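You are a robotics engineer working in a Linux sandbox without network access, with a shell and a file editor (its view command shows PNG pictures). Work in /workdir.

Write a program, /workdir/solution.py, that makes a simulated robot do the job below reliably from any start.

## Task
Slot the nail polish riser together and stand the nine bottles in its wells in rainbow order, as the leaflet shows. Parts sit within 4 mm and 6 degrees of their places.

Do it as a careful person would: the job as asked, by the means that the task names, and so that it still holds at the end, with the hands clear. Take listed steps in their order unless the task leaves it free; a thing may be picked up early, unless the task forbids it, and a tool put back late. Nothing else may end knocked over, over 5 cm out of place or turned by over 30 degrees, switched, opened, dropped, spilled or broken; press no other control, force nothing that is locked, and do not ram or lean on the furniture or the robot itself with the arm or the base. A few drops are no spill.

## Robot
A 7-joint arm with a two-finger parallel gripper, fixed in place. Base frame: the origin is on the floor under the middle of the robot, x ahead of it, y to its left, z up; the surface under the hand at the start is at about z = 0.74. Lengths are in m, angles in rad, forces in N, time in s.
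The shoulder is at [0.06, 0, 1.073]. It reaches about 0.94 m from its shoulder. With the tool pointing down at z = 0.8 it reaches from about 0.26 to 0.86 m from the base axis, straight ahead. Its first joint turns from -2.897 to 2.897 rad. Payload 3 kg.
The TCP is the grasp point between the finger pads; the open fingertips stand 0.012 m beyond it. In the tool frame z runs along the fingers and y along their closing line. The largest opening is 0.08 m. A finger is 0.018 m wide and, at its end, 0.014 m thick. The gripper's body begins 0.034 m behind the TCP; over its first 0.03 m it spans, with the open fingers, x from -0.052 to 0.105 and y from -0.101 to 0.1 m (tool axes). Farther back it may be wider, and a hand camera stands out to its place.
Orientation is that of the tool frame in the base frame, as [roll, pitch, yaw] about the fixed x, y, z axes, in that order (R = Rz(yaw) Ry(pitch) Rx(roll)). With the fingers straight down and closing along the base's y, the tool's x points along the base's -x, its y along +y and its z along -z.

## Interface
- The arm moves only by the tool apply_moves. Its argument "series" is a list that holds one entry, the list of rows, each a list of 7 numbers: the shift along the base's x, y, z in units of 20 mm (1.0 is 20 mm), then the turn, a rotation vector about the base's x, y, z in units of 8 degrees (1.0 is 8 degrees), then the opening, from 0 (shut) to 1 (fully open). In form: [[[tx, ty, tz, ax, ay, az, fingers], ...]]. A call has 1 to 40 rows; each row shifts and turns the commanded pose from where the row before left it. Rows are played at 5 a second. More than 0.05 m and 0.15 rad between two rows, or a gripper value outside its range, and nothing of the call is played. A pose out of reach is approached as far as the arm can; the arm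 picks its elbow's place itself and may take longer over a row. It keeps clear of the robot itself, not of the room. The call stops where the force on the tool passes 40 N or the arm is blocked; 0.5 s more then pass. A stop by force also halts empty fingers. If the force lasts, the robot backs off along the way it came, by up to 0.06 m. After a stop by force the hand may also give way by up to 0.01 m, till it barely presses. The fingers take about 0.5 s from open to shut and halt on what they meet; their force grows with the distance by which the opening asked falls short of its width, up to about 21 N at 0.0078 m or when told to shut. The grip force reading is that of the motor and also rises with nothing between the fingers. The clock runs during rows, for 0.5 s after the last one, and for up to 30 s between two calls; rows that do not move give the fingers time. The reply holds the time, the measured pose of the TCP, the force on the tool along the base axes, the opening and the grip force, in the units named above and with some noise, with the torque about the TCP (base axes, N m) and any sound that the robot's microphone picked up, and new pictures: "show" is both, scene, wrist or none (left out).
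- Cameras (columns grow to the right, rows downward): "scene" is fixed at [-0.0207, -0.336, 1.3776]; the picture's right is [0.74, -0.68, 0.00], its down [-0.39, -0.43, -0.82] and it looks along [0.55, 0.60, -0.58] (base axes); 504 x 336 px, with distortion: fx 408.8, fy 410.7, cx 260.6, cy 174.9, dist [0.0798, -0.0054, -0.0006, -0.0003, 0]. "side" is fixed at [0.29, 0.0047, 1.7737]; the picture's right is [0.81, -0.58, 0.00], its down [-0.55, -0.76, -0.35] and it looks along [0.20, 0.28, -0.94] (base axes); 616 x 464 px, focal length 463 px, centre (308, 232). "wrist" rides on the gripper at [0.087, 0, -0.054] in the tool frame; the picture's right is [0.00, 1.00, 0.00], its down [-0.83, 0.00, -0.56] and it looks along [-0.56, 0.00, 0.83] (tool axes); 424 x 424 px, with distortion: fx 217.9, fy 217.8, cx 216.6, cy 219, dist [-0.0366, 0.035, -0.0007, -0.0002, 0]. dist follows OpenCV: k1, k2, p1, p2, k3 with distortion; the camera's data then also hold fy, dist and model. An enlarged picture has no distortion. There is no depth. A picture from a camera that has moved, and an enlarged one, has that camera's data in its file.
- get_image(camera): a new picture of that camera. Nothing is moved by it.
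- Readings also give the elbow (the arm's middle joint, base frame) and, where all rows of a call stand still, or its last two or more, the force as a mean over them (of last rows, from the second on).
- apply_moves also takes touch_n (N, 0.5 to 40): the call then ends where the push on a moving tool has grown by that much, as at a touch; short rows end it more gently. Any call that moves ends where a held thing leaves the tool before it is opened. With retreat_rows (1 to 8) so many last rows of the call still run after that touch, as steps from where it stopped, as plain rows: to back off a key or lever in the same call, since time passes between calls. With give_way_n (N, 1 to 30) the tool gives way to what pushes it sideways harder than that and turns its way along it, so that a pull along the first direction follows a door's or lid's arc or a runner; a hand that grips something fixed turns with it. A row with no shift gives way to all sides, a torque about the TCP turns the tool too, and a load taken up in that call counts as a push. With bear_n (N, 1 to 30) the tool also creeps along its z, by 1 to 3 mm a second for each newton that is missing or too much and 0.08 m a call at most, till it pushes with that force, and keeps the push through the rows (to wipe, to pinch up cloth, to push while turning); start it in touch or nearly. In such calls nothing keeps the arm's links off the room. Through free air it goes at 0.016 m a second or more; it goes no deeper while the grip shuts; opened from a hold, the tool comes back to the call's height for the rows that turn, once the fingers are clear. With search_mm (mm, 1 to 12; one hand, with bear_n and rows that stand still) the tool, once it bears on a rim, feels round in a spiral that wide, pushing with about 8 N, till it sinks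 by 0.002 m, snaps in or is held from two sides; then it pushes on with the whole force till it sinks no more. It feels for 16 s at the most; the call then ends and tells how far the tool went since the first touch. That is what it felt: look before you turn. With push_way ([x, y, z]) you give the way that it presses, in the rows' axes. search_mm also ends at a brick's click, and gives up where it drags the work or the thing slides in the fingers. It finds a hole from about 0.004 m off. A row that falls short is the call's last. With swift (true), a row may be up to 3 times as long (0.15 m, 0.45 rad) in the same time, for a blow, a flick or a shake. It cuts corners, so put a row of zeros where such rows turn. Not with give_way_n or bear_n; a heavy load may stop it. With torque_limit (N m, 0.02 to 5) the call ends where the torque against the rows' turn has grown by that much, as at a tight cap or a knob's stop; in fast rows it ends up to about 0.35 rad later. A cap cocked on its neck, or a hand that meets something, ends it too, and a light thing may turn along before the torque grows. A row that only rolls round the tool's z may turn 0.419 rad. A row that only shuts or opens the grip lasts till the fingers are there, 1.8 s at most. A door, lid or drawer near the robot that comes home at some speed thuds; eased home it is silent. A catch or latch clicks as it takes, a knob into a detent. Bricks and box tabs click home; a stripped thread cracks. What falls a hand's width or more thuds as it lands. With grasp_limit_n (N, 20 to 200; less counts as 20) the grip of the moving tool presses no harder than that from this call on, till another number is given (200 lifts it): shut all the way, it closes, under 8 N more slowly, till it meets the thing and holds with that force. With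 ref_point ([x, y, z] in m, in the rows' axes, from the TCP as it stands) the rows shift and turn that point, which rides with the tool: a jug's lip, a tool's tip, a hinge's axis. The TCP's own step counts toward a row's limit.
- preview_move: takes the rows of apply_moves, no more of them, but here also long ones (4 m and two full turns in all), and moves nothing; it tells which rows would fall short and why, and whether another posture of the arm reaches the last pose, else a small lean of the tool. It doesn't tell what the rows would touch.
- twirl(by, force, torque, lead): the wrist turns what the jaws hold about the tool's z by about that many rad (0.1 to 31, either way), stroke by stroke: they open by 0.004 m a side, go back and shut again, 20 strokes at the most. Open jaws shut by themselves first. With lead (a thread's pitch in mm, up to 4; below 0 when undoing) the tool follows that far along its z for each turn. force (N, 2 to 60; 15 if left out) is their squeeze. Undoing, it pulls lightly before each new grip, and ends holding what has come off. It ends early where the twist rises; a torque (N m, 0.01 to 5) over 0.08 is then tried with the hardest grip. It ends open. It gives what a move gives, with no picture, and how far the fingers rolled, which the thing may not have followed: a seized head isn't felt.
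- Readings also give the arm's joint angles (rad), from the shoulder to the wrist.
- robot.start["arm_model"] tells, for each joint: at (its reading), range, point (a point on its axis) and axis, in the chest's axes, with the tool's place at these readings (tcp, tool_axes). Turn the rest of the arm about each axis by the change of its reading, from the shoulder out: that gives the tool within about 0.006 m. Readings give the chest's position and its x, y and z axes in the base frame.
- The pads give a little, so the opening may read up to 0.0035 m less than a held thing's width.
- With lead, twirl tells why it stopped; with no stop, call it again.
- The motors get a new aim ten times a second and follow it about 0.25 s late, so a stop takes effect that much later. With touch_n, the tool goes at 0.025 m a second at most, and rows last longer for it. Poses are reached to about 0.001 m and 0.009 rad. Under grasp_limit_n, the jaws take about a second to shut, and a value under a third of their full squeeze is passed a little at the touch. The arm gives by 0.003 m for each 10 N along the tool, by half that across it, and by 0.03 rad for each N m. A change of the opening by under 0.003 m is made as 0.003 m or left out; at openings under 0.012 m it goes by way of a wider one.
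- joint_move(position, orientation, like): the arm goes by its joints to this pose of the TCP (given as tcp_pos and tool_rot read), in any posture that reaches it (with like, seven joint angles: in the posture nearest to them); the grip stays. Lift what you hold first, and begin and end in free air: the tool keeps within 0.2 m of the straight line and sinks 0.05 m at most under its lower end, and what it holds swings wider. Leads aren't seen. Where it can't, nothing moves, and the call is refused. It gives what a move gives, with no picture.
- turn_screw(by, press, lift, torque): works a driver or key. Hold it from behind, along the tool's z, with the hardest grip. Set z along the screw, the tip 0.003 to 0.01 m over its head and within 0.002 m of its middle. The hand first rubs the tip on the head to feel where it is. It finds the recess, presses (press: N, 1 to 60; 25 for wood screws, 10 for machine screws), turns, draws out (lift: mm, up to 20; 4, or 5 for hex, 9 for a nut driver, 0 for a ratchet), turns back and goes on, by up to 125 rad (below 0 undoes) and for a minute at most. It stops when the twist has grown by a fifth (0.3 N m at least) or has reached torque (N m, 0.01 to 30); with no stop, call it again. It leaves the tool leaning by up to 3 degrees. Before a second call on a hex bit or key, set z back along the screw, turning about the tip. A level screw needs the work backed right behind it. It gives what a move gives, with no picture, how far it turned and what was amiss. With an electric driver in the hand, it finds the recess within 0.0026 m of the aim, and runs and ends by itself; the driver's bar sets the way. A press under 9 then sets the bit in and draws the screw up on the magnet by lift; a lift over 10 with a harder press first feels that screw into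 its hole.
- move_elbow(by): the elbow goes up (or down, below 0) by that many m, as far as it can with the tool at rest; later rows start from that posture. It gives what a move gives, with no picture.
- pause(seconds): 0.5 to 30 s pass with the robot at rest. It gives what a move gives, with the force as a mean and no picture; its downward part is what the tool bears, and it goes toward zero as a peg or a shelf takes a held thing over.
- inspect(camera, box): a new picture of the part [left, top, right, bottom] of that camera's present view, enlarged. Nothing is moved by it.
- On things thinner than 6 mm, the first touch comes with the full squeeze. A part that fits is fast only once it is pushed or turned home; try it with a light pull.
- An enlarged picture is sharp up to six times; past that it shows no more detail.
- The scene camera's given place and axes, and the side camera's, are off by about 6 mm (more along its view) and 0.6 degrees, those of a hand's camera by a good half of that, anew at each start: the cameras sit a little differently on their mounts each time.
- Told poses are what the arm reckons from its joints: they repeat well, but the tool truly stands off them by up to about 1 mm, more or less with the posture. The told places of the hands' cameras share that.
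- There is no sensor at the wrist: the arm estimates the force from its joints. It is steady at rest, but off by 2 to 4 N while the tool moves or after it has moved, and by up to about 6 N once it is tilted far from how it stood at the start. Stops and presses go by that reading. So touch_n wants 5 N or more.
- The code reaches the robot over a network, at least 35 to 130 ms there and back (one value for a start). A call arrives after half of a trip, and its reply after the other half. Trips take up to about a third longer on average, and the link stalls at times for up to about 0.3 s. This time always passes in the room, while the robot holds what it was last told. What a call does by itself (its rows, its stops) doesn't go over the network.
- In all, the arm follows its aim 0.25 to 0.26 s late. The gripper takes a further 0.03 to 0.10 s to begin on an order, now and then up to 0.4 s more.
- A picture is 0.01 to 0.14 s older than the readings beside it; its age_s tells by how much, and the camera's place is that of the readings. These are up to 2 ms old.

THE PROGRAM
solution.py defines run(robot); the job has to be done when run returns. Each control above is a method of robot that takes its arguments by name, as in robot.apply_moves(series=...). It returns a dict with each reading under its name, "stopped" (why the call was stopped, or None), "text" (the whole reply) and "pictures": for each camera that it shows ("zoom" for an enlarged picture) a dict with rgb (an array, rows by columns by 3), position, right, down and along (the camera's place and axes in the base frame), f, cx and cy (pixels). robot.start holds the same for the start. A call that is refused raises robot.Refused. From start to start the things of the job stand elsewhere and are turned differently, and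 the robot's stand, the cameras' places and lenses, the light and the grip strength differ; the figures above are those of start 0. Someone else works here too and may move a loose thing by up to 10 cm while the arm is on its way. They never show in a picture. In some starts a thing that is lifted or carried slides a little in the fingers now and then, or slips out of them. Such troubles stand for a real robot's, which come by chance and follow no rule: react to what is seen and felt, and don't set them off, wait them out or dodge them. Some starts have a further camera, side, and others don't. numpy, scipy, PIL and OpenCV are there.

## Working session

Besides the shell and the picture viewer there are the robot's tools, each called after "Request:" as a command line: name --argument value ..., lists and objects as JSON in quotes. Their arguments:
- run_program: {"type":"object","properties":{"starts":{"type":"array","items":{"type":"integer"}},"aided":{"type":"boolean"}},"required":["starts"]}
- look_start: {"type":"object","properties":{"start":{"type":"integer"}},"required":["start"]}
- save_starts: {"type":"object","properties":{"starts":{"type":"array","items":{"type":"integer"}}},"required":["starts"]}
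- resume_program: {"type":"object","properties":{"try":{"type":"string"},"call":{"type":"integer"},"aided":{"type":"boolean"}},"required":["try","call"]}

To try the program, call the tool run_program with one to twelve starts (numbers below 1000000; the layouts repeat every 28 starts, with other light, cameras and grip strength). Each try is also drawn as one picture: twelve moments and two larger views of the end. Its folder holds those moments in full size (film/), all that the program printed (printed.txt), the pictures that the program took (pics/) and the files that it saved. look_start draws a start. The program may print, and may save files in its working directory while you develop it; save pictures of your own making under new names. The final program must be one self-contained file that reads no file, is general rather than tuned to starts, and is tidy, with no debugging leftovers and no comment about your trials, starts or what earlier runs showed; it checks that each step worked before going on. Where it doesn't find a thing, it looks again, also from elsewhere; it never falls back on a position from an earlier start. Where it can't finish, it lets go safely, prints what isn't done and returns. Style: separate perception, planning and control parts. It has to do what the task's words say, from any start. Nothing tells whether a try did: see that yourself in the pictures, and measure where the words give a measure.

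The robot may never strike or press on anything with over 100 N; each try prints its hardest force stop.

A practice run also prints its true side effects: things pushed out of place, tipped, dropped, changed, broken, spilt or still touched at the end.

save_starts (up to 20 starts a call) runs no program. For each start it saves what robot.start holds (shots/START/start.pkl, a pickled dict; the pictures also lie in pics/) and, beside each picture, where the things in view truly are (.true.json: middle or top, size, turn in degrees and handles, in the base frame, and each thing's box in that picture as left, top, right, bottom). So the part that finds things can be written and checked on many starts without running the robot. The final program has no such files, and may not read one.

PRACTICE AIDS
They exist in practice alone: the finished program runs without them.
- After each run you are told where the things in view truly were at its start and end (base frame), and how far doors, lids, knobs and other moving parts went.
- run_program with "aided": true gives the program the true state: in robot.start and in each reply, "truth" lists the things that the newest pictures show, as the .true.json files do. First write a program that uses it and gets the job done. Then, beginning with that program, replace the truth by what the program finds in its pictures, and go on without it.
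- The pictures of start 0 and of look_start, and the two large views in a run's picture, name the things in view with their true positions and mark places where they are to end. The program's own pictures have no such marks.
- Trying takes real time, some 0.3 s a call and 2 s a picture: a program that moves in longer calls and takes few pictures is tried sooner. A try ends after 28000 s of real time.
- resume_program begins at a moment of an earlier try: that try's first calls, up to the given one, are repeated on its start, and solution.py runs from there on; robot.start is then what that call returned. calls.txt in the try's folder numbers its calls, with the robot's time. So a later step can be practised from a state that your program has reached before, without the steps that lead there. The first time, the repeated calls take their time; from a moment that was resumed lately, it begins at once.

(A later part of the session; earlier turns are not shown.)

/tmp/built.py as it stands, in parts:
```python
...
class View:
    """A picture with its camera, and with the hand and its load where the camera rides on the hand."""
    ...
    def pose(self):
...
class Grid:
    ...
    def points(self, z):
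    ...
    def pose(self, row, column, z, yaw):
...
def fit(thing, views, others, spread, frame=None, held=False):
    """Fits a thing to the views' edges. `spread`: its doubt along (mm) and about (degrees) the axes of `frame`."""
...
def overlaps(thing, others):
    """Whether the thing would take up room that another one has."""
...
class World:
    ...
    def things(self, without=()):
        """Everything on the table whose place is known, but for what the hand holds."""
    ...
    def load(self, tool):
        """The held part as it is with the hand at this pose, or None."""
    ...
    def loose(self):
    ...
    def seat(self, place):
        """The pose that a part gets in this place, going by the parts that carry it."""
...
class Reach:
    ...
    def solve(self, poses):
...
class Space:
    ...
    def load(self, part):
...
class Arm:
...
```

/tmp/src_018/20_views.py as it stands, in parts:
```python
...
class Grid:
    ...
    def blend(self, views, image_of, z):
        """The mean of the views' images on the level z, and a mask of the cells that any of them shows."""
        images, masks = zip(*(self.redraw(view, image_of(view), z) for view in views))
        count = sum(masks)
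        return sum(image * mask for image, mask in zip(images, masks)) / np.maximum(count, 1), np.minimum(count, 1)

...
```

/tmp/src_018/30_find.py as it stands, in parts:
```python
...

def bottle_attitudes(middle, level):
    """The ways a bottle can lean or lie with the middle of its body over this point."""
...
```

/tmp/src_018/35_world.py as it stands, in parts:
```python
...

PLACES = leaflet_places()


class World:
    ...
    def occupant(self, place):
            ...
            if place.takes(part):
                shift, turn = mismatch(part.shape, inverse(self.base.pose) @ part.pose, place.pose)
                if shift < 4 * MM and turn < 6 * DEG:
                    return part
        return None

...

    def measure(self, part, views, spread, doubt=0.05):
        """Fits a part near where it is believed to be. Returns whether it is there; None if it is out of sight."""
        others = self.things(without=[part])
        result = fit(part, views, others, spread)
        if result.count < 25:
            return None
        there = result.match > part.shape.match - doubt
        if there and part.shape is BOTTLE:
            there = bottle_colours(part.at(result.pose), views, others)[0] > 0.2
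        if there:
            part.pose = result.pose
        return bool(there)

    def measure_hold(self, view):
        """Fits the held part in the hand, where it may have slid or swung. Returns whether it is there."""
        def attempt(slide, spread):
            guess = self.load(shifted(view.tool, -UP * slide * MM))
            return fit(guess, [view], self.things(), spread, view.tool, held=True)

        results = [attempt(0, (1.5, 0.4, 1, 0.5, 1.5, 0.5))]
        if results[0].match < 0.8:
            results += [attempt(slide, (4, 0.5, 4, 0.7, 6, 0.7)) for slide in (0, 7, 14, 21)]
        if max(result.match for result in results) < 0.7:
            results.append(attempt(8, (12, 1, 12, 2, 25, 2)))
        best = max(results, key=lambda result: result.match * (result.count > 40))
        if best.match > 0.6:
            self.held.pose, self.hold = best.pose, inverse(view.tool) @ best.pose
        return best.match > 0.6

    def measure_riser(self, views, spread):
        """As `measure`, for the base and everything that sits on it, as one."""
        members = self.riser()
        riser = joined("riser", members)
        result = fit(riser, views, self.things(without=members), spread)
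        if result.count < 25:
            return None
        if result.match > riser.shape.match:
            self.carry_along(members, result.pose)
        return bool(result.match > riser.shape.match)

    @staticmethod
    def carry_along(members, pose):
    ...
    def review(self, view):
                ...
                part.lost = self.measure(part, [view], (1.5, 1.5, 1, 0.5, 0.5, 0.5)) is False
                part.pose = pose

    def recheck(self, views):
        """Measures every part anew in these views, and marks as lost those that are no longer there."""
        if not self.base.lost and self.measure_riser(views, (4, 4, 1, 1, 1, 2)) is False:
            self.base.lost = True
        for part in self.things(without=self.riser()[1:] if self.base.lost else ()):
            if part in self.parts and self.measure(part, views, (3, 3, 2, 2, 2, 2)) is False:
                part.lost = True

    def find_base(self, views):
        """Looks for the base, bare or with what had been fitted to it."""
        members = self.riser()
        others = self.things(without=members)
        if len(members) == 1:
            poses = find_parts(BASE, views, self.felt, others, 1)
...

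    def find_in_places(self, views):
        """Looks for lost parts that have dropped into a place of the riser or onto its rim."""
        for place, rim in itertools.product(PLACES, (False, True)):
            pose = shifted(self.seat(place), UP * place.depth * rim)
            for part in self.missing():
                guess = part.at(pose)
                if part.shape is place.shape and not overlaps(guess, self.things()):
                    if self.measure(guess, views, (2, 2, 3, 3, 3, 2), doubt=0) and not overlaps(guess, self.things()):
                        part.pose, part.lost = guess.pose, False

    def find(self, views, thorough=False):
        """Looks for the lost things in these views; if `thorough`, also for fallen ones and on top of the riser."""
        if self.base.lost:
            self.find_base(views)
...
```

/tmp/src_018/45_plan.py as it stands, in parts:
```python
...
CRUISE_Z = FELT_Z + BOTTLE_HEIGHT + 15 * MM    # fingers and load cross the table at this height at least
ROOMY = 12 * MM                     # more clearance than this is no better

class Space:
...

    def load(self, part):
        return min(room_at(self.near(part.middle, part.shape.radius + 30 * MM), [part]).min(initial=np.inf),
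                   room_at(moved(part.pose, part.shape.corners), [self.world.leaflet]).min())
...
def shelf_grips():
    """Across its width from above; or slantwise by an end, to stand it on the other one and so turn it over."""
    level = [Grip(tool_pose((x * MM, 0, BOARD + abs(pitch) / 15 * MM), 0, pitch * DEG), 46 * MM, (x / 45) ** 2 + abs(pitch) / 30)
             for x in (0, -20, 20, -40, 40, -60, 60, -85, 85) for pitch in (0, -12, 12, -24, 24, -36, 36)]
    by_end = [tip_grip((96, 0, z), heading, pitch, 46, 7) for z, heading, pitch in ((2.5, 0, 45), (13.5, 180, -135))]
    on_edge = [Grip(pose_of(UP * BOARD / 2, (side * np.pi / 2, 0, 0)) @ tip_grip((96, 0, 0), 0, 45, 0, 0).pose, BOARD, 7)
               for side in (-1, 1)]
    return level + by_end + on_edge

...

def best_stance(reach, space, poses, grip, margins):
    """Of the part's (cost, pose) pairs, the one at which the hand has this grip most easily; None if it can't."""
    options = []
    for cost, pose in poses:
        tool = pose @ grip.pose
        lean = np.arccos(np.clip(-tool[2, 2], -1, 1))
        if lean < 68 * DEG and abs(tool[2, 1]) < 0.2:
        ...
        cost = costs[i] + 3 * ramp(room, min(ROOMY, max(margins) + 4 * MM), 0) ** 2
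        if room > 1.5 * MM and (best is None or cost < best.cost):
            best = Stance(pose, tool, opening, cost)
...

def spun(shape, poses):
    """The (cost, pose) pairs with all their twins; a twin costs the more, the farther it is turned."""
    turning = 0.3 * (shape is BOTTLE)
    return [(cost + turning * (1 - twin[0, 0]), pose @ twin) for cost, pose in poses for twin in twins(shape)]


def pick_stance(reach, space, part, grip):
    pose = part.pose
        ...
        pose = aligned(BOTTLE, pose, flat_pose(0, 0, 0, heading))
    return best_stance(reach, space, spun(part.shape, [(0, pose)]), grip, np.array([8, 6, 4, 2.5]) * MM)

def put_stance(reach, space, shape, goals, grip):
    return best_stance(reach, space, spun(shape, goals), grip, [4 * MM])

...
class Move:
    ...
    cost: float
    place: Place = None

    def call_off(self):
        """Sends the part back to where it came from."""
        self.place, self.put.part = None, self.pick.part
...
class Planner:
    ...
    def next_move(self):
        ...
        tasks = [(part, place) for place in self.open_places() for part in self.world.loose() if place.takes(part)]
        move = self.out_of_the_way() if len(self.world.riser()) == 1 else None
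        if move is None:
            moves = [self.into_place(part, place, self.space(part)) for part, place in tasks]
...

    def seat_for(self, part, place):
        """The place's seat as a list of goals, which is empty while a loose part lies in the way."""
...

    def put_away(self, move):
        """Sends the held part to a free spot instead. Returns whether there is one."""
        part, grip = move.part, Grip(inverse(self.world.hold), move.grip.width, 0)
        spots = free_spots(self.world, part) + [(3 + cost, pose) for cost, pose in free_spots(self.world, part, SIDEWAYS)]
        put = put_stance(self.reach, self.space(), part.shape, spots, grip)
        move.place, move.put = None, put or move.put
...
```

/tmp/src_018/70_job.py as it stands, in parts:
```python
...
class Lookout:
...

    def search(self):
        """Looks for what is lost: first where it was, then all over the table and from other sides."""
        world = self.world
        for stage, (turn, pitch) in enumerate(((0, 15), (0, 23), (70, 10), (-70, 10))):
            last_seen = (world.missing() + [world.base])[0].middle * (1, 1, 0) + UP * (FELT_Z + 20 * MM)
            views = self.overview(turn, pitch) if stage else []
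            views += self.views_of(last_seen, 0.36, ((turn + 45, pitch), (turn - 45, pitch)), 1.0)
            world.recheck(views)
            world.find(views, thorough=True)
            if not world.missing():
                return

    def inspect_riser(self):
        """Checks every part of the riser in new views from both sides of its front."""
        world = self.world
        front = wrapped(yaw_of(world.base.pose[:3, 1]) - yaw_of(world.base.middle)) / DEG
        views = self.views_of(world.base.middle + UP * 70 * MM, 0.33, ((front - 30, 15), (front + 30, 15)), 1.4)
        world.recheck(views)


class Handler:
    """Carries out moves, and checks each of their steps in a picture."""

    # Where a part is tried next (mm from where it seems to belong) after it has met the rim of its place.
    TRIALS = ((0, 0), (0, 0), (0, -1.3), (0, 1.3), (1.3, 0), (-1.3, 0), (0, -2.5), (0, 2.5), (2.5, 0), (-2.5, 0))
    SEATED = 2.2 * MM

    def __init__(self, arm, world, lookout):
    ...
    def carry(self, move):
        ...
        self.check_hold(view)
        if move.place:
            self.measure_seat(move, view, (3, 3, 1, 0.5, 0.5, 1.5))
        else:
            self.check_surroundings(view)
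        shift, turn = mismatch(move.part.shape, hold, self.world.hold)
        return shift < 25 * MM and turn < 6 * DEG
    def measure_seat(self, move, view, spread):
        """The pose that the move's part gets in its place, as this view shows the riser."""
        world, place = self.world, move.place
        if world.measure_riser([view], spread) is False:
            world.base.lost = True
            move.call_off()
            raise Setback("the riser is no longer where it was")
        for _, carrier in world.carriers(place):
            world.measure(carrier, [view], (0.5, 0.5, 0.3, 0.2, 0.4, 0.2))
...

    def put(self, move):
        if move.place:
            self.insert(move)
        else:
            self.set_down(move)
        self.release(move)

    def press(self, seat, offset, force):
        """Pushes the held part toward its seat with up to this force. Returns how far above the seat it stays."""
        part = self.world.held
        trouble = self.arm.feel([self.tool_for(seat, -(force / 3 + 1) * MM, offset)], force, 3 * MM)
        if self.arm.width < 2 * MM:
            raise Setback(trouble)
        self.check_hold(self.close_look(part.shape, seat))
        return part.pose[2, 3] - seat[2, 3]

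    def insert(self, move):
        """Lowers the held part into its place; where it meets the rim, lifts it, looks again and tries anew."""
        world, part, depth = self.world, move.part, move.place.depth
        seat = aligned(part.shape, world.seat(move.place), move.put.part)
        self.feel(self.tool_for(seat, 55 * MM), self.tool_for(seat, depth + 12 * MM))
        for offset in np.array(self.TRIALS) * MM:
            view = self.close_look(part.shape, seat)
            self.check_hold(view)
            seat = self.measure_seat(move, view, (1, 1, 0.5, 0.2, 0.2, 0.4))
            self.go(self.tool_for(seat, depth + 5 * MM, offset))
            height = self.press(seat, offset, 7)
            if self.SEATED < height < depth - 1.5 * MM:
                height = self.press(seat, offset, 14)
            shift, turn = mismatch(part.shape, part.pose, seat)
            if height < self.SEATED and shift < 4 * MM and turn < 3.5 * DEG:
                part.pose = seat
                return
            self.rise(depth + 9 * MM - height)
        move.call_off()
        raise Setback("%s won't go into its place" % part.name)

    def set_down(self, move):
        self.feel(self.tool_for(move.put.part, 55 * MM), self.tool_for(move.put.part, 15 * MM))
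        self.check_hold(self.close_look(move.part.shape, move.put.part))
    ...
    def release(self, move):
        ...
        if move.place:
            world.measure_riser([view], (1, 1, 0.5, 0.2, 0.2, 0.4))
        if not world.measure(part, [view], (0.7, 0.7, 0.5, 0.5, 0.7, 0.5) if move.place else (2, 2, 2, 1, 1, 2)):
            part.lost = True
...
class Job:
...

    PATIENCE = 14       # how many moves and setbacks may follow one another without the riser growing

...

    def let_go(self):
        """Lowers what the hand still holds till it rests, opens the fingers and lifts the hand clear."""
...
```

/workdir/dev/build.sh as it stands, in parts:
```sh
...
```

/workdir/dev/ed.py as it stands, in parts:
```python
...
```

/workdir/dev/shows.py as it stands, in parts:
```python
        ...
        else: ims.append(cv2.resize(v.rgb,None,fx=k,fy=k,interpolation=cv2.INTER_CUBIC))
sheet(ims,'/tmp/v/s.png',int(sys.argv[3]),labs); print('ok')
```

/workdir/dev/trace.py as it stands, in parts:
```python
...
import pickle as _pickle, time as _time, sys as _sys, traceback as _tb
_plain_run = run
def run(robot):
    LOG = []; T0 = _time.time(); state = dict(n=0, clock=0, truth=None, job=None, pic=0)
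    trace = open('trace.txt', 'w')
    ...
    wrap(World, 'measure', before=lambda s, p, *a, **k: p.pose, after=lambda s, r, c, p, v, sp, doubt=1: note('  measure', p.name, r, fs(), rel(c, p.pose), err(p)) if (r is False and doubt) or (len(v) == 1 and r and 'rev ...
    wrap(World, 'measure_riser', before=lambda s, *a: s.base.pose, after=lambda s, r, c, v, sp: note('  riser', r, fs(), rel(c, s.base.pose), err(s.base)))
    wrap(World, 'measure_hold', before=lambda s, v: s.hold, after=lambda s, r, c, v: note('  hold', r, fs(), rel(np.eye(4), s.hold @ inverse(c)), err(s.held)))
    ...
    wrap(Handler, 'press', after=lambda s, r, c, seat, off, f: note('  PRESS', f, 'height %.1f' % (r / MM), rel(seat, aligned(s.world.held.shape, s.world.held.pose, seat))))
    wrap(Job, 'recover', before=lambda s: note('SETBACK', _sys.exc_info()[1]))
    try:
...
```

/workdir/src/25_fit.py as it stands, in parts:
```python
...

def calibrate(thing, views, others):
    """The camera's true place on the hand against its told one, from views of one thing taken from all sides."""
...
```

```bash
cd /workdir && cat > /tmp/t32.py <<'E'
import sys; sys.path.insert(0,'/tmp')
from t13 import *
W,reach=make(11); pl=Planner(reach,W)
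print('base',W.base.middle.round(3),yaw_of(W.base.pose[:3,1])/DEG)
for p in W.parts: print(p.name,p.middle.round(3),np.hypot(*p.middle[:2]).round(3),round(yaw_of(p.pose[:3,0])/DEG),round(tilt_of(p.pose)/DEG),p.lost)
for k in range(24):
    m=pl.next_move()
    if m is None: break
    print(m.part.name,m.place and m.place.name,round(m.cost,1)); m.part.pose=m.put.part
place=pl.open_places()[0]; part=[p for p in W.loose() if p.shape is SHELF][0]; sp=pl.space(part)
for g in GRIPS[SHELF]:
    a=pick_stance(reach,sp,part,g); b=put_stance(reach,sp,SHELF,[(0,W.seat(place))],g)
    if a or b: print((g.pose[:3,3]/MM).round(),(tool_angles(g.pose)/DEG).round(),a and round(a.cost,1),b and round(b.cost,1))
import matplotlib; matplotlib.use('Agg'); import matplotlib.pyplot as plt
for t in W.things()+[W.floor[0],W.leaflet]:
    P=moved(t.pose,t.shape.skin); plt.plot(P[:,0],P[:,1],'.',ms=1)
plt.axis('equal'); plt.savefig('/tmp/v/s.png',dpi=110)
E
python /tmp/t32.py
```

```text
base [0.34 0.64 0.76] 132.0
panel 1 [0.59 0.28 0.8 ] 0.655 -45 0 False
panel 2 [0.56 0.32 0.8 ] 0.64 -45 0 False
shelf 1 [0.22 0.86 0.76] 0.884 -13 0 False
shelf 2 [0.12 0.78 0.76] 0.793 -45 0 False
shelf 3 [0.07 0.72 0.76] 0.725 140 0 False
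red [0.4  0.49 0.79] 0.632 170 0 False
orange [0.35 0.45 0.79] 0.564 169 0 False
yellow [0.47 0.41 0.79] 0.628 -113 0 False
green [0.32 0.25 0.78] 0.406 -37 0 False
teal [0.39 0.4  0.79] 0.556 39 0 False
blue [0.47 0.49 0.79] 0.679 -45 0 False
purple [0.5  0.36 0.79] 0.617 -58 0 False
pink [0.57 0.4  0.79] 0.695 169 0 False
black [0.31 0.35 0.78] 0.472 -26 0 False
panel 1 left panel 0.3
panel 2 right panel 1.0
shelf 3 bottom shelf 0.3
shelf 2 middle shelf 0.2
[ 0.  0. 16.] [0. 0. 0.] None 0.0
[ 0.  0. 17.] [  0. -12.   0.] None 0.2
[ 0.  0. 17.] [ 0. 12.  0.] None 0.2
[ 0.  0. 18.] [ 0. 24.  0.] None 0.4
[ 0.  0. 18.] [ 0. 36.  0.] None 0.6
[-20.   0.  16.] [360.   0.   0.] None 0.0
[-20.   0.  17.] [360. -12.   0.] None 0.2
[-20.   0.  17.] [360.  12.   0.] None 0.2
[-20.   0.  18.] [360.  24.   0.] None 0.4
[-20.   0.  18.] [360.  36.   0.] None 0.6
[20.  0. 16.] [0. 0. 0.] None 0.0
[20.  0. 17.] [  0. -12.   0.] None 0.2
[20.  0. 17.] [ 0. 12.  0.] None 0.2
[20.  0. 18.] [  0. -24.   0.] None 0.7
[20.  0. 18.] [ 0. 24.  0.] None 0.4
[20.  0. 18.] [ 0. 36.  0.] None 0.6
[-40.   0.  16.] [360.   0.   0.] None 0.0
[-40.   0.  17.] [360. -12.   0.] None 0.2
[-40.   0.  17.] [360.  12.   0.] None 0.2
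[-40.   0.  18.] [360. -24.   0.] None 0.4
[-40.   0.  18.] [360.  24.   0.] None 0.4
[-40.   0.  18.] [360. -36.   0.] None 1.2
[-40.   0.  18.] [360.  36.   0.] None 0.6
[40.  0. 16.] [0. 0. 0.] None 0.0
[40.  0. 17.] [  0. -12.   0.] None 0.2
[40.  0. 17.] [ 0. 12.  0.] None 0.2
[40.  0. 18.] [  0. -24.   0.] None 0.4
[40.  0. 18.] [ 0. 24.  0.] None 0.4
[40.  0. 18.] [  0. -36.   0.] None 0.6
[40.  0. 18.] [ 0. 36.  0.] None 0.8
[-60.   0.  16.] [360.   0.   0.] None 0.0
[-60.   0.  17.] [360. -12.   0.] None 0.2
[-60.   0.  17.] [360.  12.   0.] None 0.2
[-60.   0.  18.] [360. -24.   0.] None 0.4
[-60.   0.  18.] [360.  24.   0.] None 0.4
[-60.   0.  18.] [360. -36.   0.] None 0.6
[-60.   0.  18.] [360.  36.   0.] None 0.6
[60.  0. 16.] [0. 0. 0.] None 0.0
[60.  0. 17.] [  0. -12.   0.] None 0.2
[60.  0. 17.] [ 0. 12.  0.] None 0.2
[60.  0. 18.] [  0. -24.   0.] None 0.4
[60.  0. 18.] [ 0. 24.  0.] None 0.4
[60.  0. 18.] [  0. -36.   0.] None 0.6
[60.  0. 18.] [ 0. 36.  0.] None 0.6
[-85.   0.  16.] [360.   0.   0.] None 0.0
[-85.   0.  17.] [360. -12.   0.] None 0.2
[-85.   0.  17.] [360.  12.   0.] None 0.2
[-85.   0.  18.] [360. -24.   0.] None 0.4
[-85.   0.  18.] [360.  24.   0.] None 0.4
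[-85.   0.  18.] [360. -36.   0.] None 1.3
[-85.   0.  18.] [360.  36.   0.] None 0.6
[85.  0. 16.] [0. 0. 0.] None 0.0
[85.  0. 17.] [  0. -12.   0.] None 0.2
[85.  0. 17.] [ 0. 12.  0.] None 0.2
[85.  0. 18.] [  0. -24.   0.] None 0.4
[85.  0. 18.] [ 0. 24.  0.] None 0.4
[85.  0. 18.] [  0. -36.   0.] None 0.6
[85.  0. 18.] [ 0. 36.  0.] None 0.6
[98.  0. 17.] [ 0. 45.  0.] None 1.1Traceback (most recent call last):
  File "/tmp/t32.py", line 14, in <module>
    import matplotlib; matplotlib.use('Agg'); import matplotlib.pyplot as plt
    ^^^^^^^^^^^^^^^^^
ModuleNotFoundError: No module named 'matplotlib'
```

```bash
cd /workdir && cat > /tmp/t33.py <<'E'
import sys; sys.path.insert(0,'/tmp')
from t13 import *
for s in range(28):
    T=truth_things(layout(s)); st=pickle.load(open(f'shots/{s}/start.pkl','rb')); R=Reach(st); sh=R.points[1]
    o=[]
    for t in T:
        if t.shape is SHELF:
            d=t.middle[:2]-sh[:2]; ang=abs(wrapped(2*(yaw_of(t.pose[:3,0])-yaw_of(d)))/2)/DEG
            if np.linalg.norm(d)>0.72: o.append('%.3f/%.0f'%(np.linalg.norm(d),ang))
    print(s,sh.round(3),len([t for t in T if t.shape is SHELF]),o)
W,reach=make(11); part=W.parts[2]; print(part.middle, reach.points.round(3))
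for lean in (0,10,15,20,25,30,40):
    b=yaw_of(part.middle[:2]-reach.points[1,:2])
    rs=np.arange(.74,.96,.005)
    P=[tool_pose((*(reach.points[1,:2]+r*np.array([np.cos(b),np.sin(b)])),.764),b,-lean*DEG) for r in rs]
    P2=[tool_pose((*(reach.points[1,:2]+r*np.array([np.cos(b),np.sin(b)])),.764),b,lean*DEG) for r in rs]
    print(lean,[rs[reach.solve(Q)[0]>0].max(initial=0).round(3) for Q in (P,P2)])
E
python /tmp/t33.py; ls shots/11/pics
```

```text
0 [0.06 0.   1.07] 3 ['0.741/45', '0.803/59']
1 [0.06 0.   1.07] 3 ['0.745/51', '0.806/54']
2 [0.06 0.   1.07] 3 ['0.777/43', '0.831/47']
3 [0.06 0.   1.07] 3 ['0.778/48', '0.836/52']
4 [ 0.06 -0.    1.07] 3 ['0.826/41', '0.874/22']
5 [ 0.06 -0.    1.07] 3 ['0.741/45', '0.798/49']
6 [ 0.06 -0.    1.07] 3 ['0.777/43', '0.853/56']
7 [ 0.06 -0.    1.07] 3 ['0.753/46', '0.836/43']
8 [0.06 0.   1.07] 3 ['0.777/48', '0.827/44']
9 [0.06 0.   1.07] 3 ['0.729/45', '0.843/30']
10 [0.06 0.   1.07] 3 ['0.726/65']
11 [0.06 0.   1.07] 3 ['0.721/51', '0.786/49', '0.871/87']
12 [0.06 0.   1.07] 3 ['0.785/49', '0.846/53']
13 [0.06 0.   1.07] 3 ['0.845/53']
14 [0.06 0.   1.07] 3 ['0.727/38', '0.777/43', '0.831/47']
15 [0.06 0.   1.07] 3 ['0.777/43', '0.831/47']
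16 [ 0.06 -0.    1.07] 3 ['0.741/45', '0.798/49']
17 [0.06 0.   1.07] 3 ['0.774/44']
18 [ 0.06 -0.    1.07] 3 ['0.813/37', '0.874/45']
19 [0.06 0.   1.07] 3 ['0.726/57', '0.812/45', '0.868/49']
20 [0.06 0.   1.07] 3 ['0.765/43', '0.848/55']
21 [0.06 0.   1.07] 3 ['0.777/43', '0.832/41']
22 [0.06 0.   1.07] 3 ['0.766/52']
23 [0.06 0.   1.07] 3 ['0.794/54', '0.858/57']
24 [0.06 0.   1.07] 3 ['0.737/55']
25 [0.06 0.   1.07] 3 ['0.741/45', '0.798/49']
26 [ 0.06 -0.    1.07] 3 ['0.797/85']
27 [ 0.06 -0.    1.07] 3 ['0.759/52', '0.841/39']
[0.22 0.86 0.76] [[ 0.06  0.    1.07]
 [ 0.06  0.    1.07]
 [ 0.01 -0.06  1.38]
 [ 0.06  0.    1.4 ]
 [ 0.29  0.31  1.3 ]
 [ 0.29  0.31  1.3 ]
 [ 0.35  0.38  1.2 ]]
0 [np.float64(0.795), np.float64(0.795)]
10 [np.float64(0.825), np.float64(0.76)]
15 [np.float64(0.84), np.float64(0.74)]
20 [np.float64(0.85), np.float64(0.0)]
25 [np.float64(0.865), np.float64(0.0)]
30 [np.float64(0.87), np.float64(0.0)]
40 [np.float64(0.885), np.float64(0.0)]
000_scene.json
000_scene.png
000_scene.true.json
000_side.json
000_side.png
000_side.true.json
000_wrist.json
000_wrist.png
000_wrist.true.json
```

Request:
look_start --start 11

```text
clock: 0.0
tcp_pos: [0.3466, 0.3773, 1.0951]
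tool_rot: [-3.142, 0.0, 3.141]
wrist_force: [0.0, 0.0, 0.0]
moment: [0.0, 0.0, 0.0]
width: 0.0799
grasp_force: 0.0
joint angles: [0.918, -0.239, 0.002, 2.272, 0.0, 1.108, 0.922]
elbow: [0.063, 0.0039, 1.4]
chest position: [-0.0001, 0.0, 1.0732]
chest axes: [[1.0, 0.0004, 0.0], [-0.0004, 1.0, 0.0], [0.0, 0.0, 1.0]]
pictures: runs/019_start11/pics/000_scene.png, runs/019_start11/pics/000_wrist.png, runs/019_start11/pics/000_side.png
```

View /workdir/runs/019_start11/pics/000_scene.png

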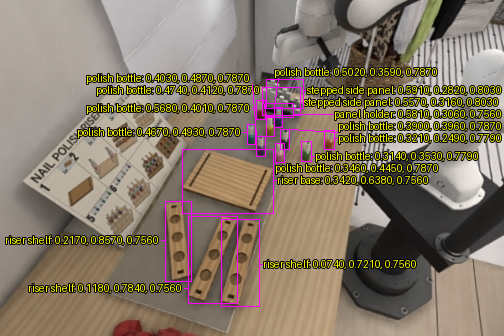

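View /workdir/runs/019_start11/pics/000_side.png

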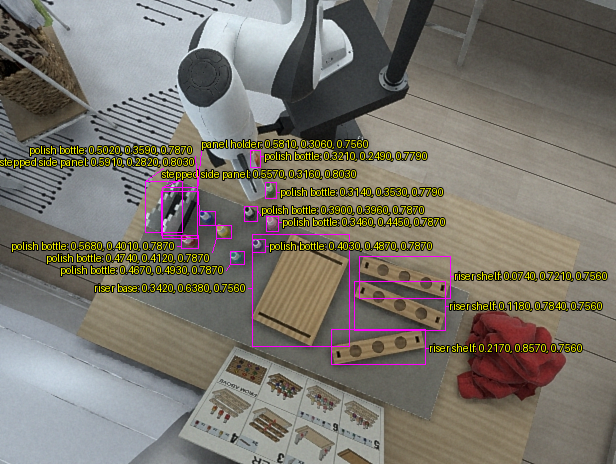

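```bash
cd /workdir && diff -r src /tmp/src_018 | head -80
```

```text
diff -r src/10_geometry.py /tmp/src_018/10_geometry.py
235,236c235,236
<     profile = np.array([(0, 0), (14, 0), (15, 0.8), (14.9, 35.4), (13.8, 38.3), (10.5, 41.5), (7, 43),
<                         (7, 43.9), (9.2, 43.9), (8.5, 77.3), (0, 77.6)])
---
>     profile = np.array([(0, 0), (14, 0), (14.9, 0.5), (14.9, 35.4), (13.8, 38.3), (10.5, 41.5), (7, 43),
>                         (7, 43.6), (9.2, 43.6), (8.6, 76.9), (8, 77.6), (0, 77.6)])
239c239
<     rows = [ring_edges(0, *profile[i], normals[i], normals[i - 1], 40, crease=False) for i in (1, 2, 3, 4, 5, 9)]
---
>     rows = [ring_edges(0, *profile[i], normals[i], normals[i - 1], 40, crease=False) for i in (1, 2, 3, 4, 5, 9, 10)]
241c241
<     rows.append(ring_edges(0, 6.7, 77.9, (0, 1), (-0.1, 1), 28, bright=True))
---
>     rows.append(ring_edges(0, 6.4, 77.8, (0, 1), (-0.1, 1), 28, bright=True))
323,332d322
< def open_edges(thing, others):
<     """The thing's edges, but for the rims of holes that other things fill."""
<     edges = thing.shape.edges if tilt_of(thing.pose) < 50 * DEG else thing.shape.all_edges
<     near = [other for other in others if other is not thing and
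<             np.linalg.norm(other.middle - thing.middle) < other.shape.radius + thing.shape.radius]
<     keep = edges[:, BRIGHT] == 0
<     keep[~keep] = room_at(moved(thing.pose, edges[~keep, POINT]), near) > 3 * MM
<     return edges[keep]
< 
< 
339c329
<         edges.append(moved_edges(pose, [open_edges(thing, things)]))
---
>         edges.append(moved_edges(pose, [thing.shape.edges]))
diff -r src/25_fit.py /tmp/src_018/25_fit.py
40c40,41
<         edges, rotation = open_edges(thing, others), thing.pose[:3, :3]
---
>         edges = thing.shape.edges if tilt_of(thing.pose) < 50 * DEG else thing.shape.all_edges
>         rotation = thing.pose[:3, :3]
```

```bash
cd /workdir && PYTHONPATH=dev python - <<'E'
from ed import *
# ---------------- planning
sub('45_plan.py','''    """Across its width from above; or slantwise by an end, to stand it on the other one and so turn it over."""
''','''    """Across its width from above; by the web between two wells when it is far off; or by an end, to turn it over."""
''')
sub('45_plan.py','''    by_end = [tip_grip(''','''    by_web = [tip_grip((x, y, 8.5), 90, pitch, 31, 5) for x in (-30, 30) for y, pitch in ((3.6, 32), (1.3, 40), (-0.8, 48))]
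    by_end = [tip_grip(''')
sub('45_plan.py','return level + by_end + on_edge','return level + by_web + by_end + on_edge')
sub('45_plan.py','''    def load(self, part):
        return min(''','''    def sight(self, tool, target):
        """How far the line from the hand's camera to just short of the target passes from everything."""
        eye = moved(tool, EYE)
        line = eye + np.outer(np.linspace(0.1, 0.7, 9), target - eye)
        return np.linalg.norm(self.near(line[4], 0.08)[:, None] - line, axis=-1).min(initial=np.inf)

    def load(self, part):
        return min(''')
sub('45_plan.py','''ROOMY = 12 * MM ''','''EYE = np.array([87, 0, -54]) * MM   # the camera's place on the hand
ROOMY = 12 * MM ''')
sub('45_plan.py','def best_stance(reach, space, poses, grip, margins):','def best_stance(reach, space, shape, poses, grip, margins):')
sub('45_plan.py','''    for cost, pose in poses:
        tool = pose @ grip.pose
''','''    for cost, pose in spun(shape, poses):
        tool = pose @ grip.pose
''')
sub('45_plan.py','''        if room > 1.5 * MM and (best is None''','''        cost += 2 * ramp(space.sight(tool, moved(pose, shape.middle)), 14 * MM, 4 * MM)
        if room > 1.5 * MM and (best is None''')
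sub('45_plan.py','best_stance(reach, space, spun(part.shape, [(0, pose)]), grip,','best_stance(reach, space, part.shape, [(0, pose)], grip,')
sub('45_plan.py','best_stance(reach, space, spun(shape, goals), grip,','best_stance(reach, space, shape, goals, grip,')
between('45_plan.py','def spun(shape, poses):','def pick_stance','')
sub('45_plan.py','def best_stance(','''def spun(shape, poses):
    """The (cost, pose) pairs with all their twins; a twin costs the more, the farther it is turned."""
    turning = 0.3 * (shape is BOTTLE)
    return [(cost + turning * (1 - twin[0, 0]), pose @ twin) for cost, pose in poses for twin in twins(shape)]


def best_stance(''')
sub('45_plan.py','''        move = self.out_of_the_way() if len(self.world.riser()) == 1 else None
''','''        move = self.out_of_the_way() if len(self.world.riser()) == 1 else self.straighten()
''')
sub('45_plan.py','''    def seat_for(self, part, place):''','''    def straighten(self):
        """A move that puts a panel which leans in its slot back in upright, or None."""
        world = self.world
        for place in PLACES[:2] if len(world.riser()) <= 3 else ():
            panel = world.occupant(place)
            if panel and mismatch(PANEL, panel.pose, world.seat(place))[1] > 3 * DEG:
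                if sum(name == panel.name for name, _ in self.tried) < 4:
                    return self.into_place(panel, place, self.space(panel))
        return None

    def seat_for(self, part, place):''')

# ---------------- world
sub('35_world.py','''                shift, turn = mismatch(part.shape, inverse(self.base.pose) @ part.pose, place.pose)
                if shift < 4 * MM and turn < 6 * DEG:
                    return part
''','''                pose = self.base.pose @ place.pose
                if distance(part.pose, pose) < 4.5 * MM and mismatch(part.shape, part.pose, pose)[1] < 7 * DEG:
                    return part
''')
between('35_world.py','    def measure(self, part','    @staticmethod','''    def measure(self, part, views, spread, doubt=0.05):
        """Fits a part near where it is believed to be. Returns whether it is there; None if it is out of sight."""
        others = self.things(without=[part])
        for spread, least in ((spread, part.shape.match - doubt), (np.maximum(spread, JOLTED), part.shape.match + 0.1)):
            result = fit(part, views, others, spread)
            if result.count < 25:
                return None
            if result.match > least and looks_like(part.at(result.pose), views, others):
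                part.pose = result.pose
                return True
        return False

    def measure_hold(self, view):
        """Fits the held part in the hand, where it may have slid or swung. Returns whether it is there."""
        def attempt(slide, spread):
            guess = self.load(shifted(view.tool, -UP * slide * MM))
            return fit(guess, [view], self.things(), spread, view.tool, held=True)

        self.held.pose = view.tool @ self.hold
        best = attempt(0, (1.5, 0.4, 1, 0.5, 1.5, 0.5))
        if best.count < 50:
            return True                     # mostly hidden; the fingers' width tells that it is there
        results = []
        if best.match < 0.8:
            results += [attempt(slide, (4, 0.5, 4, 0.7, 6, 0.7)) for slide in (0, 7, 14, 21)]
        if max(result.match for result in [best] + results) < 0.7:
            results.append(attempt(8, (12, 1, 12, 2, 25, 2)))
        best = max([best] + [result for result in results if result.count > 50 and result.match > best.match + 0.05],
                   key=lambda result: result.match)
        # A bottle's cap is centred better by the pads than by a picture, which only tells whether it has slid.
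        change = np.linalg.norm(moved(best.pose - self.held.pose, self.held.shape.corners), axis=1).max()
        if best.match > 0.6 and (self.held.shape is not BOTTLE or change > 2.5 * MM):
            self.held.pose, self.hold = best.pose, inverse(view.tool) @ best.pose
        return best.match > 0.6

    def measure_riser(self, views, spread, but=None):
        """As `measure`, for the base and everything that sits on it, as one; the part `but` is left out."""
        members = [member for member in self.riser() if member is not but]
        whole = joined("riser", members)
        for body, others, spread, least in ((whole, self.things(without=members), spread, 0.55),
                                            (whole, self.things(without=members), np.maximum(spread, JOLTED), 0.6),
                                            (self.base, self.things(), np.maximum(spread, JOLTED), 0.7)):
            result = fit(body, views, others, spread)
            if result.count < 25:
                return None if body is whole else False
            if result.match > least:
                self.carry_along(members, result.pose)
                return True
        return False

''')
sub('35_world.py','''PLACES = leaflet_places()
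''','''PLACES = leaflet_places()
JOLTED = (5, 5, 3, 3, 3, 3)         # how far (mm, degrees) a thing may be off that has rocked or been nudged
''')
between('35_world.py','    def recheck(self, views):','    def find_base(','''    def recheck(self, views):
        """Measures the parts anew in these views, and marks as lost those that are no longer there."""
        if not self.base.lost and self.measure_riser(views, (4, 4, 1, 1, 1, 2)) is False:
            self.base.lost = True
        for part in self.loose():
            part.lost = self.measure(part, [*views], (3, 3, 2, 2, 2, 2)) is False
        proven = []         # a part that carries another one is there
        for place in reversed(PLACES if not self.base.lost else []):
            if part := self.occupant(place):
                part.lost = part not in proven and self.measure(part, views, (1, 1, 1, 1, 1, 1), doubt=0.1) is False
                proven += [] if part.lost else [carrier for _, carrier in self.carriers(place)]

''')
sub('35_world.py','[*views]','views')
sub('30_find.py','''def bottle_attitudes(''','''def looks_like(part, views, others):
    """Whether the views show the part's own colour where it is said to be; wood is everywhere, so it proves nothing."""
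    if part.shape is BOTTLE:
        return bottle_colours(part, views, others)[0] > 0.2
    return True


def bottle_attitudes(''')
sub('20_views.py','''        images, masks = zip(*(self.redraw(view, image_of(view), z) for view in views))
''','''        images, masks = zip(*(self.redraw(view, image_of(view), z) for view in views))
''')
E
python /tmp/t13.py 11 26 24 4 6 13 2>&1 | cut -c1-400
```

```text
11 23s  shelf 1 6.7(p-32 x30 o16 1.2/0.5)
26 21s  
24 37s  panel 2 2.2(p0 x0 o16 0.2/2.0) green 2.0(p0 x0 o16 0.0/2.0) purple 2.7(p-35 x3 o16 0.6/1.1)
4 88s  shelf 2 3.1(p24 x-40 o16 0.5/1.0) PARK teal 0.9(p0 x0 o16 0.0/0.9) PARK yellow 4.0(p90 x0 o16 0.1/1.0) yellow 2.8(p42 x-3 o16 0.8/1.0)
6 33s  shelf 2 5.9(p-24 x60 o16 2.9/0.4) teal 2.3(p22 x0 o16 1.0/0.6)
13 26s  shelf 1 3.8(p-24 x40 o16 1.8/0.4)
```

```bash
cd /workdir && PYTHONPATH=dev python - <<'E'
from ed import *
between('30_find.py','def looks_like(','def bottle_attitudes(','')
sub('35_world.py','''            if result.match > least and looks_like(part.at(result.pose), views, others):
                part.pose = result.pose
                return True
''','''            if result.match > least:
                if part.shape is not BOTTLE or bottle_colours(part.at(result.pose), views, others)[0] > 0.2:
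                    part.pose = result.pose
                    return True
''')
sub('35_world.py','''                part.pose = pose

    def recheck''','''                if distance(part.pose, pose) < 4 * MM:
                    part.pose = pose        # one look from the side tells less than the looks that found it

    def recheck''')
sub('45_plan.py','''    place: Place = None

''','''    place: Place = None
    setbacks: int = 0

''')
sub('45_plan.py','''    def put_away(self, move):
        """Sends the held part to a free spot instead. Returns whether there is one."""
        part, grip = move.part, Grip(inverse(self.world.hold), move.grip.width, 0)
        spots = free_spots(self.world, part) + [(3 + cost, pose) for cost, pose in free_spots(self.world, part, SIDEWAYS)]
''','''    def put_away(self, move, away_from=None):
        """Sends the held part to a free spot instead. Returns whether there is one."""
        part, grip = move.part, Grip(inverse(self.world.hold), move.grip.width, 0)
        spots = [(cost + extra, pose) for rests, extra in ((UPRIGHT, 0), (SIDEWAYS, 3))
                 for cost, pose in free_spots(self.world, part, rests, away_from)]
''')
between('70_job.py','    def search(self):\n        """Looks for what is lost','    def inspect_riser','''    def search(self):
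        """Looks for what is lost: first where it was, then all over the table and from other sides."""
        world = self.world
        for stage, (turn, pitch) in enumerate(((0, 15), (0, 23), (70, 10), (-70, 10))):
            last_seen = (world.missing() + [world.base])[0].middle * (1, 1, 0) + UP * (FELT_Z + 20 * MM)
            views = self.overview(turn, pitch) if stage else []
            views += self.views_of(last_seen, 0.36, ((turn + 45, pitch), (turn - 45, pitch)))
            if views:
                world.recheck(views)
                missing = world.missing()
                world.find(views, thorough=True)
                for part in [part for part in missing if not part.lost and part is not world.base]:
                    self.confirm(part, views)
            if not world.missing():
                return

    def confirm(self, part, views):
        """Checks a part that has been found in a strange place in a closer view of its own."""
        if part.shape is not BOTTLE or tilt_of(part.pose) > 5 * DEG:
            close = self.views_of(part.middle, 0.26, ((0, 10),), 1.3)
            part.lost = self.world.measure(part, close, (3, 3, 3, 4, 4, 3)) is False
            self.world.measure(part, views + close, (1, 1, 1, 1, 1, 1))

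''')
sub('70_job.py','''    SEATED = 2.2 * MM
''','')
sub('70_job.py','''        if move.place:
            self.measure_seat(move, view, (3, 3, 1, 0.5, 0.5, 1.5))
        else:
            self.check_surroundings(view)
''','''        if not move.place:
            self.check_surroundings(view)
        elif self.measure_seat(move, view, (3, 3, 1, 0.5, 0.5, 1.5)) is None:
            self.world.base.lost = True
            move.call_off()
            raise Setback("the riser is no longer where it was")
''')
sub('70_job.py','''        """The pose that the move's part gets in its place, as this view shows the riser."""
        world, place = self.world, move.place
        if world.measure_riser([view], spread) is False:
            world.base.lost = True
            move.call_off()
            raise Setback("the riser is no longer where it was")
''','''        """The pose that the move's part gets in its place, as this view shows the riser; None if it isn't there."""
        world, place = self.world, move.place
        if world.measure_riser([view], spread) is False:
            return None
''')
between('70_job.py','    def press(self, seat','    def set_down','''    def press(self, seat, offset, force):
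        """Pushes the held part toward its seat with up to this force. Returns how far its highest end stays out."""
        part = self.world.held
        trouble = self.arm.feel([self.tool_for(seat, -(force / 3 + 1) * MM, offset)], force, 3 * MM)
        if self.arm.width < 2 * MM:
            raise Setback(trouble)
        self.check_hold(self.close_look(part.shape, seat))
        return moved(aligned(part.shape, part.pose, seat) - seat, part.shape.corners)[:, 2].max()

    def insert(self, move):
        """Lowers the held part into its place; where it meets the rim, lifts it, looks again and tries anew."""
        world, part, depth = self.world, move.part, move.place.depth
        seat = aligned(part.shape, world.seat(move.place), move.put.part)
        self.feel(self.tool_for(seat, 55 * MM), self.tool_for(seat, depth + 12 * MM))
        for offset in np.array(self.TRIALS) * MM:
            view = self.close_look(part.shape, seat)
            self.check_hold(view)
            seat = self.measure_seat(move, view, (1, 1, 0.5, 0.2, 0.2, 0.4))
            if seat is None:
                raise Setback("the riser isn't seen well enough")
            self.go(self.tool_for(seat, depth + 5 * MM, offset))
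            height = self.press(seat, offset, 7)
            if 3 * MM < height < depth - 1.5 * MM:
                height = self.press(seat, offset, 14)
            if height < depth / 2 and mismatch(part.shape, part.pose, seat)[0] < 6 * MM:
                part.pose = seat
                return
            self.rise(depth + 9 * MM + seat[2, 3] - part.pose[2, 3])
        move.call_off()
        raise Setback("%s won't go into its place" % part.name)

''')
sub('70_job.py','world.measure_riser([view], (1, 1, 0.5, 0.2, 0.2, 0.4))\n        if not','world.measure_riser([view], (1, 1, 0.5, 0.2, 0.2, 0.4), but=part)\n        if not')
between('70_job.py','    PATIENCE = 14','    def let_go','''    PATIENCE = 28       # how many steps may follow one another without the riser growing

    def __init__(self, robot):
        self.robot = robot
        self.arm = Arm(robot)
        self.world = World(find_felt([View(robot.start["pictures"]["scene"])])[0])
        self.planner = Planner(Reach(robot.start), self.world)
        self.lookout = Lookout(self.arm, self.world, self.planner)
        self.handler = Handler(self.arm, self.world, self.lookout)
        self.patience = self.PATIENCE
        self.surveyed = False
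        self.sought = []        # what was still missing after the last search
        self.unsure = False     # whether a part had to be put aside since the riser was last inspected
        self.move = None

    def search(self):
        missing = len(self.world.missing())
        self.lookout.search()
        self.sought = self.world.missing()
        if len(self.sought) >= missing:
            self.patience -= self.PATIENCE // 4

    def step(self):
        """Does the next thing that is called for. Returns whether the job is seen to be done."""
        world, planner = self.world, self.planner
        if not self.surveyed:
            self.lookout.survey()
            self.surveyed = True
        elif world.held:
            if not planner.put_down(self.move):
                raise Stuck("there is no room to put %s down" % world.held.name)
            if self.handler.carry(self.move):
                self.handler.put(self.move)
        elif world.base.lost or not set(world.missing()) <= set(self.sought):
            self.search()
        elif planner.open_places() and not self.unsure:
            self.move = planner.next_move()
            if self.move is None:
                self.search()
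                raise Setback("the next part can't be seen or can't be got at")
            planner.tried.append((self.move.part.name, self.move.grip))
            self.handler.pick(self.move)
        else:
            self.unsure = False
            self.lookout.inspect_riser()
            return not world.missing() and not planner.open_places()
        return False

    def recover(self):
        """After a setback: notes a part that has slipped out, lifts the hand clear, and gives up a move that keeps failing."""
        arm, world = self.arm, self.world
        if world.held and arm.width < self.move.grip.width - 5 * MM:
            world.held.pose, world.held.lost = arm.pose @ world.hold, True
            world.held = None
            arm.wait(2.0)
        if not all(self.planner.are_free([arm.aim], OPEN, 8 * MM)):
            arm.feel([shifted(arm.aim, UP * HOVER)], 20)
        if world.held:
            self.move.setbacks += 1
            if self.move.setbacks % 3 == 0:
                self.planner.put_away(self.move, away_from=world.held)
            self.unsure |= self.move.place is None

    def work(self):
        most = 0
        while self.patience > 0:
            try:
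                if self.step():
                    return
            except (Setback, self.robot.Refused) as setback:
                print("Setback:", setback)
                self.recover()
            self.patience -= 1
            if len(self.world.riser()) > most:
                most, self.patience = len(self.world.riser()), self.PATIENCE
        raise Stuck("it isn't getting any further")

''')
E
python - <<'E'
import re
p='/workdir/dev/trace.py'; s=open(p).read()
s=s.replace("wrap(World, 'measure_riser', before=lambda s, *a: s.base.pose, after=lambda s, r, c, v, sp: note(","wrap(World, 'measure_riser', before=lambda s, *a, **k: s.base.pose, after=lambda s, r, c, v, sp, but=None: note(")
s=s.replace("    wrap(Job, 'recover'","""    def capped(s):
        if state['clock'] > CAP: raise Stuck('dev cap')
    wrap(Job, 'step', before=capped)
    wrap(Job, 'recover'""")
s=s.replace("_plain_run = run\n","_plain_run = run\nCAP = 1100\n")
open(p,'w').write(s)
E
grep -n "CAP" src/10_geometry.py | head -3; sed -i 's/CAP = 1100/_CAP = 1100/; s/> CAP:/> _CAP:/' dev/trace.py; dev/build.sh
cat > /tmp/t34.py <<'E'
import sys; sys.path.insert(0,'/workdir/dev')
from tr import *
T=trace('018_start10')
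v,W=view(T,36); p=W.by['panel 2']; p0=p.pose
print(W.measure_riser([v],(1,1,.5,.2,.2,.4),but=p),tilt_of(W.base.pose)/DEG,W.base.middle)
print(W.measure(p,[v],(.7,.7,.5,.5,.7,.5)),p.middle,tilt_of(p.pose)/DEG,rel(W.seat(PLACES[0]),p.pose),W.occupant(PLACES[0]))
pl=Planner(Reach(T['start']),W); m=pl.next_move(); print(m.part.name,m.place.name,m.cost)
v,W=view(T,38); v2,_=view(T,40); W.recheck([v,v2]); W.find_in_places([v,v2]); print([t.name for t in W.missing()],tilt_of(W.by['panel 2'].pose)/DEG)
E
python /tmp/t34.py
```

```text
287:CAP, CAP_DOT = cylinder(9, 45, 78), cylinder(6.5, 77, 78)
289:CAP_POINTS = np.vstack([spokes(4) * 4 + UP * z for z in (51, 60, 69)]) * MM
True 0.34136693006126445 [0.49 0.15 0.76]
True [0.4  0.21 0.8 ] 8.13520594139868 [ 0.63  0.57 -3.86  1.93 -7.61 -0.88] None
panel 1 right panel 0.1574494717364843
['panel 2'] 0.22171746324371897
```

```bash
cd /workdir && PYTHONPATH=dev python - <<'E'
from ed import *
between('35_world.py','    def measure(self, part','    def measure_hold','''    def measure(self, part, views, spread, doubt=0.05):
        """Fits a part near where it is believed to be. Returns whether it is there; None if it is out of sight."""
        others = self.things(without=[part])
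        result = refit(part, views, others, spread)
        if result.count < 25:
            return None
        there = result.match > part.shape.match - doubt
        if there and part.shape is BOTTLE:
            there = bottle_colours(part.at(result.pose), views, others)[0] > 0.2
        if there:
            part.pose = result.pose
        return bool(there)

''')
between('35_world.py','    def measure_riser','    @staticmethod','''    def measure_riser(self, views, spread, but=None):
        """As `measure`, for the base and everything that sits on it, as one; the part `but` is left out."""
        members = [member for member in self.riser() if member is not but]
        riser = joined("riser", members)
        result = refit(riser, views, self.things(without=members), spread)
        if result.count < 25:
            return None
        there = result.match > riser.shape.match
        if not there:
            result = refit(self.base, views, self.things(), spread)
            there = result.match > BASE.match and result.count > 40
        if there:
            self.carry_along(members, result.pose)
        return bool(there)

''')
sub('35_world.py','''JOLTED = (5, 5, 3, 3, 3, 3)         # how far (mm, degrees) a thing may be off that has rocked or been nudged
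''','')
sub('25_fit.py','def calibrate(','''def refit(thing, views, others, spread):
    """As `fit`; where that isn't convincing, the thing may have rocked or been nudged, and is sought more widely."""
    result = fit(thing, views, others, spread)
    if result.count >= 25 and result.match < 0.8:
        wider = fit(thing, views, others, np.maximum(spread, (5, 5, 3, 3, 3, 3)))
        if wider.count > 80 and wider.match > max(result.match + 0.08, thing.shape.match + 0.05):
            return wider
    return result


def calibrate(''')
between('35_world.py','    def find_in_places','    def find(self','''    def find_in_places(self, views):
        """Looks for lost parts that have dropped into a place of the riser or onto its rim."""
        for place, rim in itertools.product(PLACES, (False, True)):
            carriers = self.carriers(place)
            others = self.things(without=[self.base] + [carrier for _, carrier in carriers])
            for part in self.missing() if carriers or place.shape is PANEL else ():
                guess = part.at(shifted(self.seat(place), UP * place.depth * rim))
                if part.shape is place.shape and not overlaps(guess, others):
                    if self.measure(guess, views, (2, 2, 3, 3, 3, 2), doubt=0) and not overlaps(guess, others):
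                        part.pose, part.lost = guess.pose, False
                        others.append(part)

''')
E
python /tmp/t34.py
```

```text
True 0.34136693006126445 [0.49 0.15 0.76]
True [0.4  0.21 0.8 ] 8.13520594139868 [ 0.63  0.57 -3.86  1.93 -7.61 -0.88] None
panel 1 right panel 0.1574494717364843
[] 8.10031966275162
```

```bash
cd /workdir && PYTHONPATH=dev python - <<'E'
from ed import *
sub('70_job.py','''    def put(self, move):
        if move.place:
            self.insert(move)
        else:
            self.set_down(move)
        self.release(move)
''','''    def put(self, move):
        """Puts the held part where it is to go. Returns whether it is then seen to sit as it should."""
        if move.place:
            self.insert(move)
        else:
            self.set_down(move)
        self.release(move)
        if move.place:
            shift, turn = mismatch(move.part.shape, move.part.pose, self.world.seat(move.place))
            return shift < 3 * MM and turn < 2 * DEG
        return True
''')
sub('70_job.py','''            if self.handler.carry(self.move):
                self.handler.put(self.move)
''','''            if self.handler.carry(self.move):
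                self.unsure |= not self.handler.put(self.move)
''')
sub('70_job.py','# whether a part had to be put aside since the riser was last inspected','# whether something was amiss at the riser since it was last inspected')
E
dev/build.sh && cat > /tmp/t35.py <<'E'
# replay of recorded pictures through the new measuring code
import sys; sys.path.insert(0,'/workdir/dev')
from tr import *
for run in sys.argv[1:]:
    T=trace(run); out=[]; t0=time.time(); n=0
    for l in T['log']:
        if l['who'] not in ('carry','insert','release','press') or l['n']>420: continue
        v,W=view(T,l['n'])
        if W.base.lost: continue
        if W.held:
            h=W.hold; ok=W.measure_hold(v); d=rel(h,W.hold)
            if not ok or np.abs(d).max()>2.5: out.append('%d %s hold %s %s'%(l['n'],W.held.name,ok,d.round()))
        if l['who']!='press':
            b=W.base.pose; ok=W.measure_riser([v],(1,1,.5,.2,.2,.4) if l['who']!='carry' else (3,3,1,.5,.5,1.5)); d=rel(b,W.base.pose); n+=1
            if not ok or np.abs(d).max()>2.5: out.append('%d riser %s %s'%(l['n'],ok,d.round()))
    print(run,n,'%.0fs'%(time.time()-t0),'; '.join(out),flush=True)
E
(python /tmp/t35.py 018_start4 018_start24 018_start3 > /tmp/a.txt 2>&1 &) ; python /tmp/t35.py 018_start6 018_start13 018_start1; sleep 20; cat /tmp/a.txt
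```

```text
018_start6 73 24s 62 riser None [ 0.  0.  0. -0.  0. -0.]; 208 riser None [ 0. -0.  0.  0. -0. -0.]; 214 riser None [ 0. -0.  0.  0. -0. -0.]; 308 teal hold True [ 7. -0. -2. -0. -3.  0.]; 376 teal hold True [ 6. -0. -1. -0. -3.  0.]
018_start13 63 21s 
018_start1 42 15s 28 panel 2 hold True [  1.   3. -26.   0.  -0.   0.]
018_start4 79 37s 64 riser None [ 0.  0.  0. -0. -0. -0.]; 78 riser None [ 0.  0.  0. -0. -0.  0.]; 83 shelf 1 hold True [-1.  0. -1.  0.  4. -0.]; 179 riser None [ 0.  0.  0.  0. -0.  0.]; 185 riser None [ 0.  0.  0.  0. -0.  0.]; 256 green hold True [ 3. -0. -1. -0. -1. -0.]; 312 teal hold True [ 3.  0. -1. -0. -1. -0.]; 365 teal hold True [ 3. -1. -1. -0. -1.  0.]; 373 teal hold True [ 3. -0. -1. -0. -1.  0.]; 381 teal hold True [ 3. -0. -1. -0. -1.  0.]
018_start24 69 25s 36 riser True [ 0. -0.  1. -0.  3.  0.]; 44 riser True [-3. -1.  1.  0.  1.  1.]; 175 riser None [0. 0. 0. 0. 0. 0.]; 181 riser None [0. 0. 0. 0. 0. 0.]; 293 green hold True [ 7.  0. -2.  0. -3. -0.]; 293 riser None [0. 0. 0. 0. 0. 0.]; 299 riser None [0. 0. 0. 0. 0. 0.]; 361 green hold True [ 6.  1. -1.  1. -3. -0.]; 361 riser None [ 0. -0. -0. -0. -0.  0.]; 367 riser None [ 0. -0. -0. -0. -0.  0.]
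018_start3 42 12s 
```

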